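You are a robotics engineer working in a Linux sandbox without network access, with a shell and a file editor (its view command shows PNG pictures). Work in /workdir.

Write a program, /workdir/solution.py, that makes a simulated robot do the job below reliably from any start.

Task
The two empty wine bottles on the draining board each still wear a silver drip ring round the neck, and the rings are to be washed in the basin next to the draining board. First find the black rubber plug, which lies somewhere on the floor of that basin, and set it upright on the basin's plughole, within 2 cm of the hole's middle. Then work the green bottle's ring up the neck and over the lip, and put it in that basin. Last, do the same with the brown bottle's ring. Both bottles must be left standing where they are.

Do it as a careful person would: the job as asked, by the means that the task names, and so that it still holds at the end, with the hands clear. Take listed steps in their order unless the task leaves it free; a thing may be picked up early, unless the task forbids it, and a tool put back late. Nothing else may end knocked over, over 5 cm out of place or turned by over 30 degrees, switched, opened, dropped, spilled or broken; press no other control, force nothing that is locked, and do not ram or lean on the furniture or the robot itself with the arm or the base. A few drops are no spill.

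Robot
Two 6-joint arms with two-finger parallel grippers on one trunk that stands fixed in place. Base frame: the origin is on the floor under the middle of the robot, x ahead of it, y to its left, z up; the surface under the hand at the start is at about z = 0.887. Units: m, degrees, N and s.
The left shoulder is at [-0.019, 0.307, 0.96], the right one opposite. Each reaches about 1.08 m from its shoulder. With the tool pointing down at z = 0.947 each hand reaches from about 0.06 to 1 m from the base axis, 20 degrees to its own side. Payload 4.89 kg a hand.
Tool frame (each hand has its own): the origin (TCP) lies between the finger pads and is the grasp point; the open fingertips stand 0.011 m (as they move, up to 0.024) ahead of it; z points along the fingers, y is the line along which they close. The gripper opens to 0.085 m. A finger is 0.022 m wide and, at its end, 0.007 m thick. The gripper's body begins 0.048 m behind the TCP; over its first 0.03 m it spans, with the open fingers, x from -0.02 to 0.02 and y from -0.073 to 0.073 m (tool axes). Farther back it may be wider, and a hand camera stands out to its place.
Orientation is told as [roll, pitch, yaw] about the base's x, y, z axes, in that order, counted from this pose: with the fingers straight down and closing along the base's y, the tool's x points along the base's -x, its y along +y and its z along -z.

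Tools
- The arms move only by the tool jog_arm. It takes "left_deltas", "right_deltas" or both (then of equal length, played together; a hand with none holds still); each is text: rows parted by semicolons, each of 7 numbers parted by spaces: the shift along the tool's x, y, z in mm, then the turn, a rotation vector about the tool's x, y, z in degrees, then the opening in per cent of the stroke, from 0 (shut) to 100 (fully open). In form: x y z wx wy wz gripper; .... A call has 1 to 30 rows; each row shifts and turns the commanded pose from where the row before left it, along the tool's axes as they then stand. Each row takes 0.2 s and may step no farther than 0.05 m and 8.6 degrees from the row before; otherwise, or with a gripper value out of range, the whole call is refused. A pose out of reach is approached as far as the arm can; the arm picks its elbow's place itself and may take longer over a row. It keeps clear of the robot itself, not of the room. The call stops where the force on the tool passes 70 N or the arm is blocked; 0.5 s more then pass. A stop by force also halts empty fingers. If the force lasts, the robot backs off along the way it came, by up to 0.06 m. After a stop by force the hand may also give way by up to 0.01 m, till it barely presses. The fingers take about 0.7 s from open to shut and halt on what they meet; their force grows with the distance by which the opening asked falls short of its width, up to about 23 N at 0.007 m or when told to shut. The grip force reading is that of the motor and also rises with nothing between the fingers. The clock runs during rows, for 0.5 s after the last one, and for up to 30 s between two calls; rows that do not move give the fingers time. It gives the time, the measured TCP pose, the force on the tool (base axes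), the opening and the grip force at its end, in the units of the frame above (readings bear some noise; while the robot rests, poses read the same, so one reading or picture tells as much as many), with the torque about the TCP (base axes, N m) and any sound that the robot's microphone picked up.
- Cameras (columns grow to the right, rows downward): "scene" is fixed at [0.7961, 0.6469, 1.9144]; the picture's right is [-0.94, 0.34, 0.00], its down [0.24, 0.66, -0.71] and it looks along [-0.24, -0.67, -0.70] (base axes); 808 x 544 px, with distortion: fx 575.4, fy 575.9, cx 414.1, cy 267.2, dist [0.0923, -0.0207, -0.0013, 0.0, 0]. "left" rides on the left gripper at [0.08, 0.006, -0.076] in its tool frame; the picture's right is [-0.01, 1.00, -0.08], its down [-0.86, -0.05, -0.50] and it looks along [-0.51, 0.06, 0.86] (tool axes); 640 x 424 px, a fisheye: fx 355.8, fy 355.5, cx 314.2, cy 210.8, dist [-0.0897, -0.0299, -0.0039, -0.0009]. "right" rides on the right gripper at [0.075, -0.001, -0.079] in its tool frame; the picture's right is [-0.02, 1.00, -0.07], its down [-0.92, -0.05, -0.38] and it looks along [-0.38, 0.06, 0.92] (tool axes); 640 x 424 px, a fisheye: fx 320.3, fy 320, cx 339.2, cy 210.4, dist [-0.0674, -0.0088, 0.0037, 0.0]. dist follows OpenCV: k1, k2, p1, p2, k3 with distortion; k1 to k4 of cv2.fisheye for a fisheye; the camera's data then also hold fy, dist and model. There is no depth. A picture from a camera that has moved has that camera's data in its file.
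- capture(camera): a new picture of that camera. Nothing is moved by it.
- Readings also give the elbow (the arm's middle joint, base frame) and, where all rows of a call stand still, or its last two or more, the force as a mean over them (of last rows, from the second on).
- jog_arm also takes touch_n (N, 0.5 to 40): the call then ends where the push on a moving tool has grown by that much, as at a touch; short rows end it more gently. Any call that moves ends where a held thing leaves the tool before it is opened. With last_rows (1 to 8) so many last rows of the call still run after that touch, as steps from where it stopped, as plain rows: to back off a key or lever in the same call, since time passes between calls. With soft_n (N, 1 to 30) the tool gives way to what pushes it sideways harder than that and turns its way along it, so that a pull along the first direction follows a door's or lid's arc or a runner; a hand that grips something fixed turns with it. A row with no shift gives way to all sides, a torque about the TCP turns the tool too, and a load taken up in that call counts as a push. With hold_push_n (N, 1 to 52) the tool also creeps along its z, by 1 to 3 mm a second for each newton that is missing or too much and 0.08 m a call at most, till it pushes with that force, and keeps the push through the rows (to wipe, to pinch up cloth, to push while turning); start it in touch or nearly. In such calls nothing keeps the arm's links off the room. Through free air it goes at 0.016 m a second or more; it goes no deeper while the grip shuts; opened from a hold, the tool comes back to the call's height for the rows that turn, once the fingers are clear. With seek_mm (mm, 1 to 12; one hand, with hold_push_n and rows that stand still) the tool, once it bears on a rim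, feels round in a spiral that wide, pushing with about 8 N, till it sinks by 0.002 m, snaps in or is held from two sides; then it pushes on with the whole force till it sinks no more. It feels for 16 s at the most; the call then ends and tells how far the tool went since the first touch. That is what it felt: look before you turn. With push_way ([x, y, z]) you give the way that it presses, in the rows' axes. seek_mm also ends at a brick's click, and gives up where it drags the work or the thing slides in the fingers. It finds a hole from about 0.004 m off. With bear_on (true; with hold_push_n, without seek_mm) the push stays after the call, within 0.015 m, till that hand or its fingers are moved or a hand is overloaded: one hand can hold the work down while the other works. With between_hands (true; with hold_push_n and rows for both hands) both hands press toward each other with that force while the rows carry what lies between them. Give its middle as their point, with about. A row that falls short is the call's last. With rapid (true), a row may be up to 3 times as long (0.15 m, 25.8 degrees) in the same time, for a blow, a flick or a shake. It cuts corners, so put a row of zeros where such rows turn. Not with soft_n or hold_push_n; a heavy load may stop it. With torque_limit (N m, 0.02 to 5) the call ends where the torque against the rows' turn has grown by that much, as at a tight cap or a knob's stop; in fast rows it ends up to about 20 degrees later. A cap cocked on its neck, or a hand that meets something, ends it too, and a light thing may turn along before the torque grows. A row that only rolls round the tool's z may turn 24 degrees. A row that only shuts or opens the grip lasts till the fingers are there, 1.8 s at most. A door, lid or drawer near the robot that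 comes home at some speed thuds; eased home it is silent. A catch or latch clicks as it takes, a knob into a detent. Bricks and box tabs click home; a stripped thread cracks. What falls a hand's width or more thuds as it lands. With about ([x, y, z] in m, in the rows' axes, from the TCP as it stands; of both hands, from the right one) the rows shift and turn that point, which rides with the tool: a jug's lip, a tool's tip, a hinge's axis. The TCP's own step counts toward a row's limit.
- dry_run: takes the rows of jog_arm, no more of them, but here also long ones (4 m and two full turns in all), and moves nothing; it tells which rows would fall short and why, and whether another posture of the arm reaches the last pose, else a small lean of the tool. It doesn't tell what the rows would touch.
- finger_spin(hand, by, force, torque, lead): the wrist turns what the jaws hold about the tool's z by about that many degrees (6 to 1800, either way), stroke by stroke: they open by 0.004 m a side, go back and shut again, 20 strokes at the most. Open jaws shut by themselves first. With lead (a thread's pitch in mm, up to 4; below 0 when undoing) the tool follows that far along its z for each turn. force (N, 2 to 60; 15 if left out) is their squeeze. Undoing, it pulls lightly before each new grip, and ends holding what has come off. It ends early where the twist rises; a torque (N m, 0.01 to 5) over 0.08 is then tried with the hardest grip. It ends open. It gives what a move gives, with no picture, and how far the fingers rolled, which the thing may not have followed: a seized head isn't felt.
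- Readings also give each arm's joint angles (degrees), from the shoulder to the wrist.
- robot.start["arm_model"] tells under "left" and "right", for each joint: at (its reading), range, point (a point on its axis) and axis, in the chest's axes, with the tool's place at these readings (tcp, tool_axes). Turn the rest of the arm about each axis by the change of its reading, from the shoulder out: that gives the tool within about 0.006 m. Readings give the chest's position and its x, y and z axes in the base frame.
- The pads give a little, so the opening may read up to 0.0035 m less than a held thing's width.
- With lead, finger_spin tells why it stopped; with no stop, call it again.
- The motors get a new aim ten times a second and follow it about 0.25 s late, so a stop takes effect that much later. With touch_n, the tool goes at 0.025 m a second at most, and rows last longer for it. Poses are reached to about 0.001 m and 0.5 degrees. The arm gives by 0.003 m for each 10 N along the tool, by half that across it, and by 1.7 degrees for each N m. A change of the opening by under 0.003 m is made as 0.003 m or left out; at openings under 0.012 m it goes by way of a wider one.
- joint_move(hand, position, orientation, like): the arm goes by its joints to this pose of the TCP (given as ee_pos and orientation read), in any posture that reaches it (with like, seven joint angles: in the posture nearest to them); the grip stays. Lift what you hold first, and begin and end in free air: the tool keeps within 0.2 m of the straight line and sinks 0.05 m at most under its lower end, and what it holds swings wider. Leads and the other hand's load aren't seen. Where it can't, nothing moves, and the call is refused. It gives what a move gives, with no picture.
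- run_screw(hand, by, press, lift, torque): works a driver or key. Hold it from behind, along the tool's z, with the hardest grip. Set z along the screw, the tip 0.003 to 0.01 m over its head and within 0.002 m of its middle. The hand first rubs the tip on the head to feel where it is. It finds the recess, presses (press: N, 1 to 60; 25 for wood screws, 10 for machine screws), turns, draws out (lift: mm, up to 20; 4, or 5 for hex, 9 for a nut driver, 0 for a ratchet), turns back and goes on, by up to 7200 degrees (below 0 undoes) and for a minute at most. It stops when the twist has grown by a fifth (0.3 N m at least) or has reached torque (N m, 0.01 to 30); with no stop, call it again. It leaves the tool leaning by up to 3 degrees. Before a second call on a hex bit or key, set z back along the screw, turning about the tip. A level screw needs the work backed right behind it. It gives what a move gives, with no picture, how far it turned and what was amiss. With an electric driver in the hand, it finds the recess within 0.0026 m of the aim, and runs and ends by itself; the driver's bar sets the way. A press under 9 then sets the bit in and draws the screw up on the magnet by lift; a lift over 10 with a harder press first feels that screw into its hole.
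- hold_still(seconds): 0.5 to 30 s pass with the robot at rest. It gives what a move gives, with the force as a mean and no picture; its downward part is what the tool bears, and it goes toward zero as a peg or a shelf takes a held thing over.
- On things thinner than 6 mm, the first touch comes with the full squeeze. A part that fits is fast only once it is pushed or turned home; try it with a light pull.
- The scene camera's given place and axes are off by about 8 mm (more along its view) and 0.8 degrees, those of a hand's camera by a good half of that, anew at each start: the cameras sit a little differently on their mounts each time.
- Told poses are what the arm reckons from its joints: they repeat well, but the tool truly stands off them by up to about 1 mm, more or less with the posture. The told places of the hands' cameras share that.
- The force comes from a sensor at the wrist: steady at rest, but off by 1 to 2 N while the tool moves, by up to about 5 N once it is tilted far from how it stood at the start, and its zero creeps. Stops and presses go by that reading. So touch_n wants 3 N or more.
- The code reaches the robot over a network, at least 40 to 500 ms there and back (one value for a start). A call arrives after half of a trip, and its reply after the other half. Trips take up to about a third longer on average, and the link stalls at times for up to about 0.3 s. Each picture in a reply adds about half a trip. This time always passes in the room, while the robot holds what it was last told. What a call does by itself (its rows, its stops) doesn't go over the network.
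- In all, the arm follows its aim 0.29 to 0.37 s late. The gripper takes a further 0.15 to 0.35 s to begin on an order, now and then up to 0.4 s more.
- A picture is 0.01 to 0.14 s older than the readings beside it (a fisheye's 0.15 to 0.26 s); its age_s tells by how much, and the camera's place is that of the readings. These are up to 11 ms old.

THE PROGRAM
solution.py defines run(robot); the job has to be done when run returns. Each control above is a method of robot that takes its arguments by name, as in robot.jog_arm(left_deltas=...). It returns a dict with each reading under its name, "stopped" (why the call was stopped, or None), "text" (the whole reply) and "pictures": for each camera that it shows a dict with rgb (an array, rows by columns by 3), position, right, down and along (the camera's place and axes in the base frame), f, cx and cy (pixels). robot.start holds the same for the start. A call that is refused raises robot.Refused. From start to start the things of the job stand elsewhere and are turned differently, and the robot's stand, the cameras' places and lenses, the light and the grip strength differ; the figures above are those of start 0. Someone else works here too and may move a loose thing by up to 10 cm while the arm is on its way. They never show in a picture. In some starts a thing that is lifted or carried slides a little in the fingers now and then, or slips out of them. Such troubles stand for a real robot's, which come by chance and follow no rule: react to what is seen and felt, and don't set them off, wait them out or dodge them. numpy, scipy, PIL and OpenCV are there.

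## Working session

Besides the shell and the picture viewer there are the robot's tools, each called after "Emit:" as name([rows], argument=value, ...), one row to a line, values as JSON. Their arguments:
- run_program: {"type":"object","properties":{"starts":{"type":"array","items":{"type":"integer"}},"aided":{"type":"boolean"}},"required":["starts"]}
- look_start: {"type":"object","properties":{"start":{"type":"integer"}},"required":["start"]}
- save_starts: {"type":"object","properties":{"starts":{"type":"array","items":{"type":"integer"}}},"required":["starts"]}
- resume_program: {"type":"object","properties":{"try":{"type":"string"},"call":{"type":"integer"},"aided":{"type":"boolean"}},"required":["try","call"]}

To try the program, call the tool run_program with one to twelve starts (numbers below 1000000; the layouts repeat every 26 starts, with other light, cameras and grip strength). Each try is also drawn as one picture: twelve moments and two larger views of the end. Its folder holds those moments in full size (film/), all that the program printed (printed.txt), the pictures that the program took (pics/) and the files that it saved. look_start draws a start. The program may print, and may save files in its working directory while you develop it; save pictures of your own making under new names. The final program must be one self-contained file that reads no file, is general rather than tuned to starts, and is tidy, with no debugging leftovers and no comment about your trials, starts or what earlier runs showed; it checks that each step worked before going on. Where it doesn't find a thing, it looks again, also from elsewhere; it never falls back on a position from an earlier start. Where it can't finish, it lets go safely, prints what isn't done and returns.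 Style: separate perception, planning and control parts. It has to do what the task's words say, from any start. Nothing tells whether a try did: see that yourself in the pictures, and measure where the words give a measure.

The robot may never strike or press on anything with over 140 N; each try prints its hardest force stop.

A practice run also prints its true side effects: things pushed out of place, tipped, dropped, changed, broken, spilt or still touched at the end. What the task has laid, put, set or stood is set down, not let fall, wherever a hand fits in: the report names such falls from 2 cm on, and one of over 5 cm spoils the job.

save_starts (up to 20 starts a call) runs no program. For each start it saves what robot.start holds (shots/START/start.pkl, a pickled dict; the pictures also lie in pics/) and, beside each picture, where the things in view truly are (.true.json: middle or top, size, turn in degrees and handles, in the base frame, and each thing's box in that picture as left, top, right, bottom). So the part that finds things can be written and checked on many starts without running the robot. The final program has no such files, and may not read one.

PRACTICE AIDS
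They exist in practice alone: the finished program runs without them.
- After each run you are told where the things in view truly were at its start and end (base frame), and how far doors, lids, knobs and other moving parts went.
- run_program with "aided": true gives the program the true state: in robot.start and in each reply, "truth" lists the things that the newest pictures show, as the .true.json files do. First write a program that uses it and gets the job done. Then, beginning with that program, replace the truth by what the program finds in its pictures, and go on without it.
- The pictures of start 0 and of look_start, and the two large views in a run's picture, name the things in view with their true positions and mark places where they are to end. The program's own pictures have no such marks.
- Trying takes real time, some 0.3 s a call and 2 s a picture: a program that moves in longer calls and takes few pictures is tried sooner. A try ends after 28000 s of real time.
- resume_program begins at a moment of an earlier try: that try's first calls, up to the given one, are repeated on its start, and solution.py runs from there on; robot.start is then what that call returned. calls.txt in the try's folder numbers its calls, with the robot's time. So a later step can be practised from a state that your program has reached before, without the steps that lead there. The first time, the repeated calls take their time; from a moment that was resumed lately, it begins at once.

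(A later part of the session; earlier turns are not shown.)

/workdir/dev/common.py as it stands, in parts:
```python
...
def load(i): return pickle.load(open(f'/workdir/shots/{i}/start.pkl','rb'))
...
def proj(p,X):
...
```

```bash
cd /workdir; ls -R runs/002_start0; cut -c1-600 runs/002_start0/printed.txt | head -60; cut -c1-200 runs/002_start0/calls.txt; python3 - <<'E'
import cv2,glob,numpy as np
fs=sorted(glob.glob('/workdir/runs/002_start0/pics/*.png'))
print(fs)
E
```

```text
runs/002_start0:
calls.txt
film
film.png
log.pkl
pics
printed.txt
solution.py

runs/002_start0/film:
00_0s.png
01_0s.png
02_5s.png
03_5s.png
04_5s.png
05_5s.png
06_8s.png
07_8s.png
08_8s.png
09_8s.png
10_10s.png
11_10s.png

runs/002_start0/pics:
000_left.json
000_left.png
000_right.json
000_right.png
000_scene.json
000_scene.png
002_left.json
002_left.png
004_left.json
004_left.png
005_scene.json
005_scene.png
007_left.json
007_left.png
008_scene.json
008_scene.png
009_right.json
009_right.png
[{'name': 'sink plug', 'centre': [0.62, -0.041, 0.661], 'size': [0.066, 0.066, 0.029], 'yaw': 50.0, 'tilt': 0, 'foot_top_z': [0.647, 0.676]}, {'name': 'right sink bowl plughole', 'top': [0.747, 0.015, 0.647], 'size': [0.024, 0.024], 'yaw': -94.0}, {'name': 'napkin ring', 'centre': [0.525, -0.224, 1.115], 'size': [0.046, 0.04, 0.03], 'yaw': 180.0, 'tilt': 0, 'foot_top_z': [1.101, 1.13]}, {'name': 'right sink bowl', 'centre': [0.747, 0.015, 0.761], 'size': [0.42, 0.464, 0.252], 'yaw': -94.0, 'tilt': 0, 'foot_top_z': [0.635, 0.887]}, {'name': 'napkin ring', 'centre': [0.517, -0.522, 1.115], 'size
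['Refused', 'start']
go left [0.66 0.02 1.15] [0, 20, 0] -> [0.6597, 0.0199, 1.1487] [-0.3, 19.7, -0.1] [20.6, 55.9, 0.0, 1.6, 39.1, 83.0, 19.4] [0.2, 0.5, -0.3] None [] 2.4 4.533371210098267
t: 2.4
left_ee_pos: [0.6597, 0.0199, 1.1487]
left_orientation: [-0.3, 19.7, -0.1]
left_force: [0.2, 0.5, -0.3]
left_moment: [-0.06, 0.05, 0.0]
left_width: 0.0852
left_grip_force: 0.0
left_joint angles: [20.6, 55.9, 0.0, 1.6, 39.1, 83.0, 19.4]
left_elbow: [0.387, 0.2899, 1.1979]
right_ee_pos: [0.4691, -0.3066, 1.2619]
right_orientation: [0.0, 0.0, 0.0]
right_force: [-0.3, 0.2, 0.0]
right_moment: [-0.02, -0.04, 0.0]
right_width: 0.0852
right_grip_force: 0.1
right_joint angles: [-2.9, -9.4, 0.0, 80.8, 71.5, 90.0, -3.0]
right_elbow: [-0.0091, -0.409, 1.3791]
left joints allow a turn about the tool's z of: [0.0, 0.0]
chest position: [-0.0, 0.0001, 0.9599]
chest axes: [[1.0, 0.0, -0.0001], [0.0, 1.0, 0.0], [0.0001, 0.0, 1.0]]
['stopped', 'text', 't', 'left_ee_pos', 'left_orientation', 'left_force', 'left_moment', 'left_width', 'left_grip_force', 'left_joint angles', 'left_elbow', 'right_ee_pos', 'right_orientation', 'right_force', 'right_moment', 'right_width', 'right_grip_force', 'right_joint angles', 'right_elbow', "left joints allow a turn about the tool's z of", 'chest position', 'chest axes', 'truth', 'pictures']
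cap ['stopped', 'text', 'taken', 'truth', 'pictures'] 1.1691107749938965
taken
go left [0.7  0.   0.95] [0, 20, -35] -> [0.6996, 0.0009, 0.9508] [0.2, 20.4, -35.0] [24.4, 56.0, 0.0, 31.8, 67.8, 93.9, -10.0] [0.5, 0.9, -1.0] None [] 4.4 3.85383677482605
cap ['stopped', 'text', 'taken', 'truth', 'pictures'] 1.103506326675415
cap ['stopped', 'text', 'taken', 'truth', 'pictures'] 1.2590312957763672
go left [0.7 0.  0.8] [0, 20, -35] -> [0.699, -0.0012, 0.8001] [-0.1, 20.0, -35.1] [24.4, 59.9, 0.0, 46.7, 86.9, 93.5, -10.0] [1.0, 0.5, -1.4] None [] 7.2 4.3081300258636475
cap ['stopped', 'text', 'taken', 'truth', 'pictures'] 1.0659520626068115
cap ['stopped', 'text', 'taken', 'truth', 'pictures'] 1.2591025829315186
cap ['stopped', 'text', 'taken', 'truth', 'pictures'] 1.1584231853485107
t: 9.6
left_ee_pos: [0.699, -0.0012, 0.8002]
left_orientation: [-0.1, 20.0, -35.1]
left_force: [0.9, 0.7, -1.3]
left_mean force: [0.88, 0.53, -1.36]
left_moment: [-0.06, 0.17, 0.03]
left_width: 0.0252
left_grip_force: 0.0
left_joint angles: [24.4, 59.9, 0.0, 46.7, 86.9, 93.5, -10.0]
left_elbow: [0.3919, 0.2619, 1.1729]
right_ee_pos: [0.4689, -0.3066, 1.2619]
right_orientation: [0.0, 0.0, 0.0]
right_force: [0.0, 0.1, 0.1]
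right_mean force: [-0.13, 0.04, 0.04]
right_moment: [0.0, -0.02, 0.01]
right_width: 0.0852
right_grip_force: 0.0
right_joint angles: [-2.9, -9.4, 0.0, 80.8, 71.5, 90.0, -3.0]
right_elbow: [-0.0091, -0.409, 1.3791]
chest position: [-0.0001, 0.0001, 0.9599]
chest axes: [[1.0, 0.0, 0.0], [0.0, 1.0, 0.0], [0.0, 0.0, 1.0]]
{'stopped': None, 'text': 'left hand would fall short: row 2 (row 2: joint 3 at its end (1 is at the shoulder); short by 0.881 m and 0.0 degrees; no clear posture reaches the last pose from here)', 'left hand would fall short': 'row 2 (row 2: joint 3 at its end (1 is at the shoulder); short by 0.881 m and 0.0 degrees; no clear posture reaches the last pose from here)', 'truth': [{'name': 'sink plug', 'centre': [0.62, -0.041, 0.661], 'size': [0.066, 0.066, 0.029], 'yaw': 50.0, 'tilt': 0, 'foot_top_z': [0.647, 0.676]}, {'name': 'right sink bowl plughole', 'top': [0.747, 0.015, 0.647], 'size': [0
1 2.4 s jog_arm
2 2.5 s capture
3 4.4 s jog_arm
4 4.6 s capture
5 4.8 s capture
6 7.2 s jog_arm
7 7.4 s capture
8 7.6 s capture
9 7.8 s capture
10 9.6 s hold_still
11 9.7 s dry_run
['/workdir/runs/002_start0/pics/000_left.png', '/workdir/runs/002_start0/pics/000_right.png', '/workdir/runs/002_start0/pics/000_scene.png', '/workdir/runs/002_start0/pics/002_left.png', '/workdir/runs/002_start0/pics/004_left.png', '/workdir/runs/002_start0/pics/005_scene.png', '/workdir/runs/002_start0/pics/007_left.png', '/workdir/runs/002_start0/pics/008_scene.png', '/workdir/runs/002_start0/pics/009_right.png']
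```

```bash
cd /workdir; cat > dev/mont.py <<'E'
import sys,cv2,numpy as np
def mont(ims,cols,w=None):
    w=w or max(i.shape[1] for i in ims)
    ims=[cv2.resize(i,(w,int(round(i.shape[0]*w/i.shape[1]))),interpolation=cv2.INTER_AREA if w<i.shape[1] else cv2.INTER_CUBIC) for i in ims]
    ims=[cv2.cvtColor(i,cv2.COLOR_GRAY2BGR) if i.ndim==2 else i for i in ims]
    h=max(i.shape[0] for i in ims)
    ims=[np.pad(i,((0,h-i.shape[0]),(0,0),(0,0))) for i in ims]
    while len(ims)%cols: ims.append(np.zeros_like(ims[0]))
    return np.vstack([np.hstack(ims[k:k+cols]) for k in range(0,len(ims),cols)])
if __name__=='__main__':
    cols=int(sys.argv[1]);w=int(sys.argv[2])
    ims=[]
    for f in sys.argv[3:]:
        im=cv2.imread(f);cv2.putText(im,f.split('/')[-1][:-4],(5,18),0,0.6,(0,0,255),2);ims.append(im)
    cv2.imwrite('/workdir/pics/m.png',mont(ims,cols,w))
E
cd runs/002_start0/pics; python3 ../../../dev/mont.py 2 808 002_left.png 004_left.png 007_left.png 009_right.png 005_scene.png 008_scene.png
```

```text
(no output)
```

View /workdir/pics/m.png

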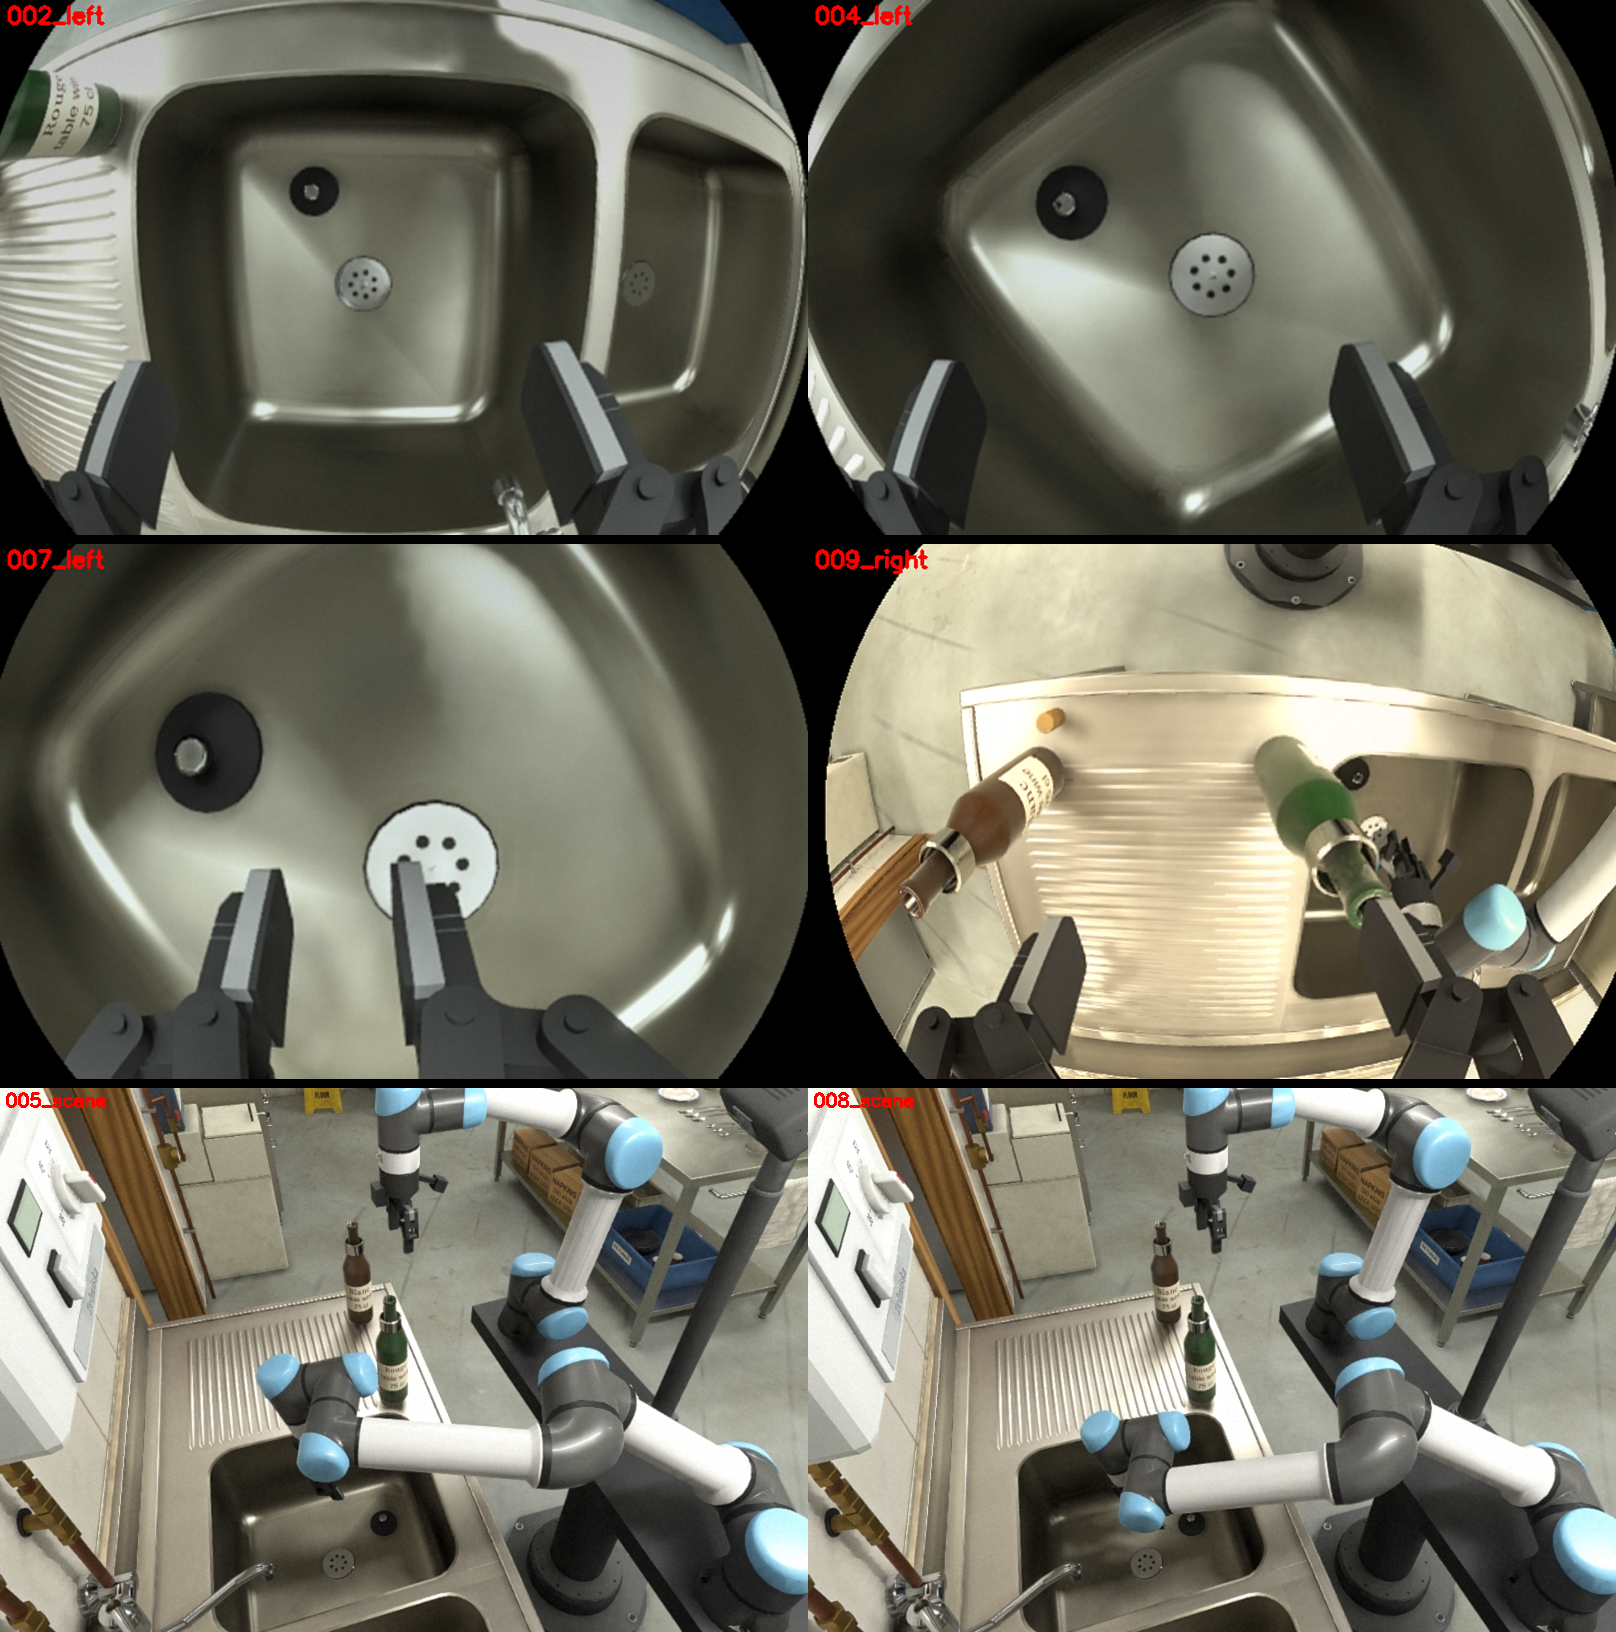

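```bash
cd /workdir; mkdir -p parts; cat > parts/10_geometry.py <<'E'
"""Plug the basin, then take the drip rings off the green and the brown bottle and put them in it.

Parts: geometry, perception (pictures -> places), planning (places -> clear arm paths),
control (paths -> robot calls) and the job. Units: metres, newtons, degrees; base frame.
"""
from dataclasses import dataclass, field, replace
from itertools import product

import cv2
import numpy as np
from scipy import ndimage
from scipy.optimize import least_squares
from scipy.spatial.transform import Rotation

# ======================================================================== geometry

UP = np.array([0.0, 0.0, 1.0])
TOOL_DOWN = np.diag([-1.0, 1.0, -1.0])


def unit(v):
    return v / (np.linalg.norm(v, axis=-1, keepdims=True) + 1e-12)


def dot(a, b):
    return np.sum(a * b, axis=-1)


def flat_distance(a, b):
    return float(np.hypot(a[0] - b[0], a[1] - b[1]))


def bearing(origin, target):
    return float(np.degrees(np.arctan2(target[1] - origin[1], target[0] - origin[0])))


def heading(yaw):
    return np.array([np.cos(np.radians(yaw)), np.sin(np.radians(yaw)), 0.0])


def turn_z(yaw):
    c, s, _ = heading(yaw)
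    return np.array([[c, -s, 0.0], [s, c, 0.0], [0.0, 0.0, 1.0]])


def tool_axes(yaw, tilt):
    """Fingers that close level and lean from straight down by `tilt` toward `yaw`."""
    c, s, _ = heading(tilt)
    return turn_z(yaw) @ np.array([[c, 0.0, -s], [0.0, 1.0, 0.0], [s, 0.0, c]]) @ TOOL_DOWN


def level_circle(count):
    a = np.arange(count) * 2 * np.pi / count
    return np.stack([np.cos(a), np.sin(a), np.zeros(count)], axis=1)


@dataclass
class Pose:
    """A place and axes (the columns of R)."""
    p: np.ndarray
    R: np.ndarray

    def shifted(self, by):
        return Pose(self.p + by, self.R)

    def raised(self, by):
        return self.shifted(UP * by)

    def at_height(self, z):
        return self.raised(z - self.p[2])

    def backed(self, by):
        return self.shifted(-by * self.R[:, 2])

    def to_base(self, points):
        return np.asarray(points) @ self.R.T + self.p

    def to_local(self, points):
        return (np.asarray(points) - self.p) @ self.R

    def turn_to(self, other):
        """Rotation vector (degrees, own axes) that leads to the other's axes."""
        return Rotation.from_matrix(self.R.T @ other.R).as_rotvec(degrees=True)

    def steps_to(self, other, step, turn):
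        """Evenly spaced poses on the straight way to `other`, the last being `other`."""
        w = self.turn_to(other)
        n = int(max(np.linalg.norm(other.p - self.p) / step, np.linalg.norm(w) / turn)) + 1
        share = np.arange(1, n + 1) / n
        turns = Rotation.from_rotvec(np.outer(share, w), degrees=True).as_matrix()
        return [Pose(self.p + s * (other.p - self.p), self.R @ t) for s, t in zip(share, turns)]


E
cat > dev/arm0.py <<'E'
exec(open('/workdir/parts/10_geometry.py').read())
class Arm:
    def __init__(self, model, chest):
        at = np.array(model["at"]); point = chest.to_base(model["point"]); axis = np.array(model["axis"]) @ chest.R.T
        self.side = float(np.sign(axis[0][2]))
        self.base = point[0]
        across = axis[1]
        def length(a,b):
            d=point[b]-point[a]
            return float(np.linalg.norm(d-dot(d,across)*across))
        self.upper, self.fore, self.wrist = length(1,3), length(3,4), length(5,6)
        self.hand = float(np.linalg.norm(chest.to_base(model["tcp"]) - point[6]))
        self.upper_offset, self.fore_offset, self.wrist_offset = [float(dot(point[k]-self.base,across)) for k in (1,4,5)]
        self.limits = np.delete(np.array(model["range"]),2,axis=0)
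    def posture(self, p, R):
        z=R[:,:,2]
        w3=p-self.hand*z
        d=w3-self.base
        rho=np.maximum(np.hypot(d[:,0],d[:,1]),abs(self.wrist_offset)+1e-6)
        pan=np.arctan2(d[:,1],d[:,0])-np.arcsin(self.wrist_offset/rho)
        out=np.stack([np.cos(pan),np.sin(pan),0*pan],1); across=np.cross(UP,out)
        a=unit(np.cross(z,across))
        w2=w3-self.wrist*a
        w1=w2-(self.wrist_offset-self.fore_offset)*across
        r,h=dot(w1-self.base,out),w1[:,2]-self.base[2]
        span=np.hypot(r,h)
        elbow=np.arccos(np.clip((span**2-self.upper**2-self.fore**2)/(2*self.upper*self.fore),-1,1))
        lift=np.arctan2(r,h)-np.arctan2(self.fore*np.sin(elbow),self.upper+self.fore*np.cos(elbow))
        pitch=np.arctan2(-a[:,2],dot(a,out))
        swing=np.arccos(np.clip(self.side*dot(z,across),-1,1))
        roll=self.side*np.arctan2(dot(R[:,:,1],a),-dot(R[:,:,0],a))
        q=np.degrees(np.stack([self.side*pan,lift,elbow,lift+elbow-pitch,swing,roll],1))
        e=self.base+self.upper*(np.sin(lift)[:,None]*out+np.cos(lift)[:,None]*UP)
        return q,span,dict(e=e,across=across,w1=w1,w2=w2,w3=w3,a=a)
    def balls(self,p,R,opening):
        q,span,k=self.posture(p,R)
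        e,t,w1,w2,w3,a=k['e'],k['across'],k['w1'],k['w2'],k['w3'],k['a']; z=R[:,:,2]; s=self.side
        links=[(self.base+self.upper_offset*t,e+self.upper_offset*t,0.058,8),
               (e+self.fore_offset*t,e+(self.upper_offset+0.025*s)*t,0.064,4),
               (e+self.fore_offset*t,w1,0.042,14),
               (w1-0.025*s*t,w2,0.043,6),(w2-0.025*a,w3,0.043,5),(w3-0.025*z,p-0.1*z,0.043,6)]
        C=[];Rr=[]
        for A,B,r,n in links:
            f=np.linspace(0,1,n)[None,:,None]
            C.append(A[:,None]*(1-f)+B[:,None]*f);Rr+= [r]*n
        o=opening/2
        hand=np.array([(0.088,0,-0.092,0.028),(0.055,0,-0.11,0.015),(-0.05,0,-0.1,0.028),(0,0,-0.072,0.026)]+[(0,sg*y,zz,r) for sg in (-1,1) for y,zz,r in ((0.045,-0.075,0.025),(0.02+0.7*o,-0.045,0.022),(o+0.006,-0.018,0.013))])
        C.append(p[:,None]+np.einsum('nij,kj->nki',R,hand[:,:3]));Rr+=list(hand[:,3])
        return q,span,np.concatenate(C,1),np.array(Rr)
def tpose(r,h): return Pose(np.array(r[h+'_ee_pos']),Rotation.from_euler('xyz',r[h+'_orientation'],degrees=True).as_matrix()@TOOL_DOWN)
if __name__=='__main__':
    from common import *
    from mont import mont
    s=load(0); chest=Pose(np.array(s['chest position']),np.array(s['chest axes']).T)
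    arms={h:Arm(s['arm_model'][h],chest) for h in ('left','right')}
    print(vars(arms['left']),vars(arms['right']))
    log=pickle.load(open('../runs/002_start0/log.pkl','rb'))
    for r in [s,load(1)]+[l for l in log if 't' in l]:
        for h in arms:
            P=tpose(r,h);print(h,arms[h].posture(P.p[None],P.R[None])[0].round(1),r[h+'_joint angles'])
    ims=[]
    for r,p,box in ((log[2],log[4]['pictures']['scene'],(220,220,660,440)),(load(11),load(11)['pictures']['scene'],(100,0,540,260)),(load(4),load(4)['pictures']['scene'],(368,0,808,260)),(log[2],log[4]['pictures']['scene'],(300,0,740,260))):
        k=2
        im=cv2.resize(p['rgb'][:,:,::-1].copy(),None,fx=k,fy=k)
        for h in arms:
            P=tpose(r,h);_,_,C,Rr=arms[h].balls(P.p[None],P.R[None],0.085)
            for c,rr in zip(C[0],Rr):
                dep=(c-p['position'])@p['along']
                if dep>0.1:
                    uv=proj(p,c)*k
                    if abs(uv).max()<5000: cv2.circle(im,tuple(int(x) for x in uv),int(k*rr*p['f']/dep),(0,255,255),1)
        ims.append(im[box[1]*k:box[3]*k,box[0]*k:box[2]*k])
    cv2.imwrite('../pics/m.png',mont(ims,2))
E
cd dev; python3 arm0.py
```

```text
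{'side': -1.0, 'base': array([0.059732, 0.420124, 0.9599  ]), 'upper': 0.4250415597756617, 'fore': 0.3919502393615476, 'wrist': 0.1413764014352799, 'hand': 0.14210003518648978, 'upper_offset': -0.137984322077488, 'fore_offset': -0.0069565611130495975, 'wrist_offset': -0.13395494143278722, 'limits': array([[-170.,  170.],
       [ -95.,  112.],
       [   2.,  164.],
       [ -66.,  273.],
       [-170.,  170.],
       [-175.,  175.]])} {'side': 1.0, 'base': array([ 0.060068, -0.419876,  0.9599  ]), 'upper': 0.4249755835090324, 'fore': 0.3920881812160524, 'wrist': 0.14144628236210371, 'hand': 0.1420999999999999, 'upper_offset': 0.13798795207806874, 'fore_offset': 0.0070452611272416085, 'wrist_offset': 0.13401649144263514, 'limits': array([[-170.,  170.],
       [ -95.,  112.],
       [   2.,  164.],
       [ -66.,  273.],
       [-170.,  170.],
       [-175.,  175.]])}
left [[34.9 -5.2 88.2 83.  90.  35. ]] [34.9, 3.8, 0.0, 64.2, 68.0, 90.0, 34.9]
right [[ -2.9 -17.7 101.9  84.3  90.   -2.9]] [-3.0, -9.4, 0.0, 80.8, 71.5, 90.0, -3.0]
left [[32.3 -8.8 98.3 89.4 90.1 32.3]] [32.3, -1.5, 0.0, 77.0, 75.4, 90.1, 32.3]
right [[ 17.  -25.4  95.4  70.   90.   17. ]] [17.0, -14.4, 0.0, 72.6, 58.3, 90.1, 17.0]
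left [[21.5 31.7 57.6 70.9 82.6 20.3]] [20.6, 55.9, 0.0, 1.6, 39.1, 83.0, 19.4]
right [[ -2.9 -17.7 101.9  84.3  90.   -2.9]] [-2.9, -9.4, 0.0, 80.8, 71.5, 90.0, -3.0]
left [[ 23.9  44.9  64.2  89.1  94.  -10.4]] [24.4, 56.0, 0.0, 31.8, 67.8, 93.9, -10.0]
right [[ -2.9 -17.7 101.9  84.3  90.   -2.9]] [-2.9, -9.4, 0.0, 80.8, 71.5, 90.0, -3.0]
left [[ 24.   54.9  69.8 105.   93.7 -10.4]] [24.4, 59.9, 0.0, 46.7, 86.9, 93.5, -10.0]
right [[ -2.9 -17.7 101.9  84.3  90.   -2.9]] [-2.9, -9.3, 0.0, 80.8, 71.5, 90.0, -3.0]
```

View /workdir/pics/m.png

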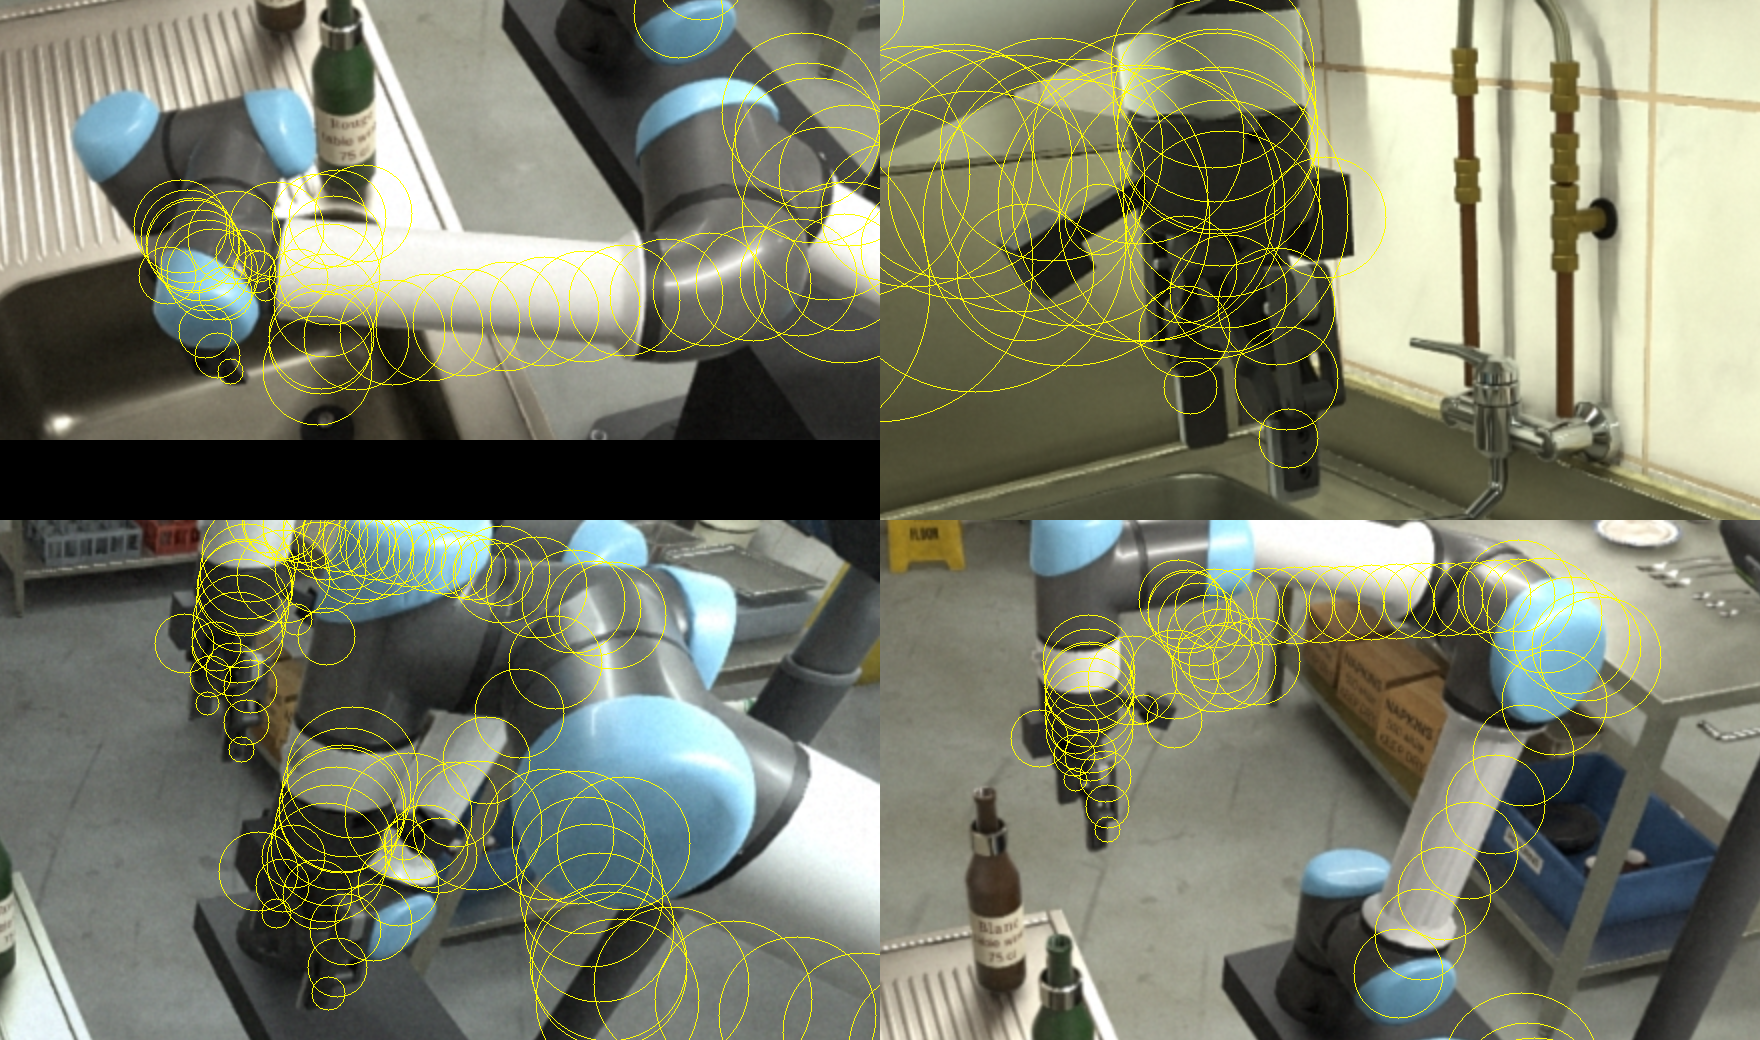

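```bash
cd /workdir/dev; python3 - <<'E'
s=open('arm0.py').read()
s=s.replace("length(3,4), length(5,6)","length(3,4), abs(float(dot(point[6]-point[5],axis[5])))")
s=s.replace("""float(np.linalg.norm(chest.to_base(model["tcp"]) - point[6]))""","""abs(float(dot(chest.to_base(model["tcp"]) - point[5],axis[6])))""")
s=s.replace("cv2.imwrite('../pics/m.png',mont(ims,2))","cv2.imwrite('../pics/m.png',mont(ims,2,700))")
open('arm0.py','w').write(s)
E
python3 arm0.py | tail -10
```

```text
left [[34.9  3.9 64.1 68.  90.  35. ]] [34.9, 3.8, 0.0, 64.2, 68.0, 90.0, 34.9]
right [[-2.9 -9.4 80.8 71.4 90.  -2.9]] [-3.0, -9.4, 0.0, 80.8, 71.5, 90.0, -3.0]
left [[32.4 -1.5 76.9 75.4 90.1 32.4]] [32.3, -1.5, 0.0, 77.0, 75.4, 90.1, 32.3]
right [[ 17.  -14.5  72.6  58.3  90.   17. ]] [17.0, -14.4, 0.0, 72.6, 58.3, 90.1, 17.0]
left [[20.6 56.7  0.  38.3 82.9 19.4]] [20.6, 55.9, 0.0, 1.6, 39.1, 83.0, 19.4]
right [[-2.9 -9.3 80.8 71.4 90.  -2.9]] [-2.9, -9.4, 0.0, 80.8, 71.5, 90.0, -3.0]
left [[ 24.4  56.2  31.6  67.7  93.9 -10. ]] [24.4, 56.0, 0.0, 31.8, 67.8, 93.9, -10.0]
right [[-2.9 -9.4 80.8 71.4 90.  -2.9]] [-2.9, -9.4, 0.0, 80.8, 71.5, 90.0, -3.0]
left [[ 24.4  59.9  46.6  86.8  93.5 -10. ]] [24.4, 59.9, 0.0, 46.7, 86.9, 93.5, -10.0]
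right [[-2.9 -9.4 80.8 71.4 90.  -2.9]] [-2.9, -9.3, 0.0, 80.8, 71.5, 90.0, -3.0]
```

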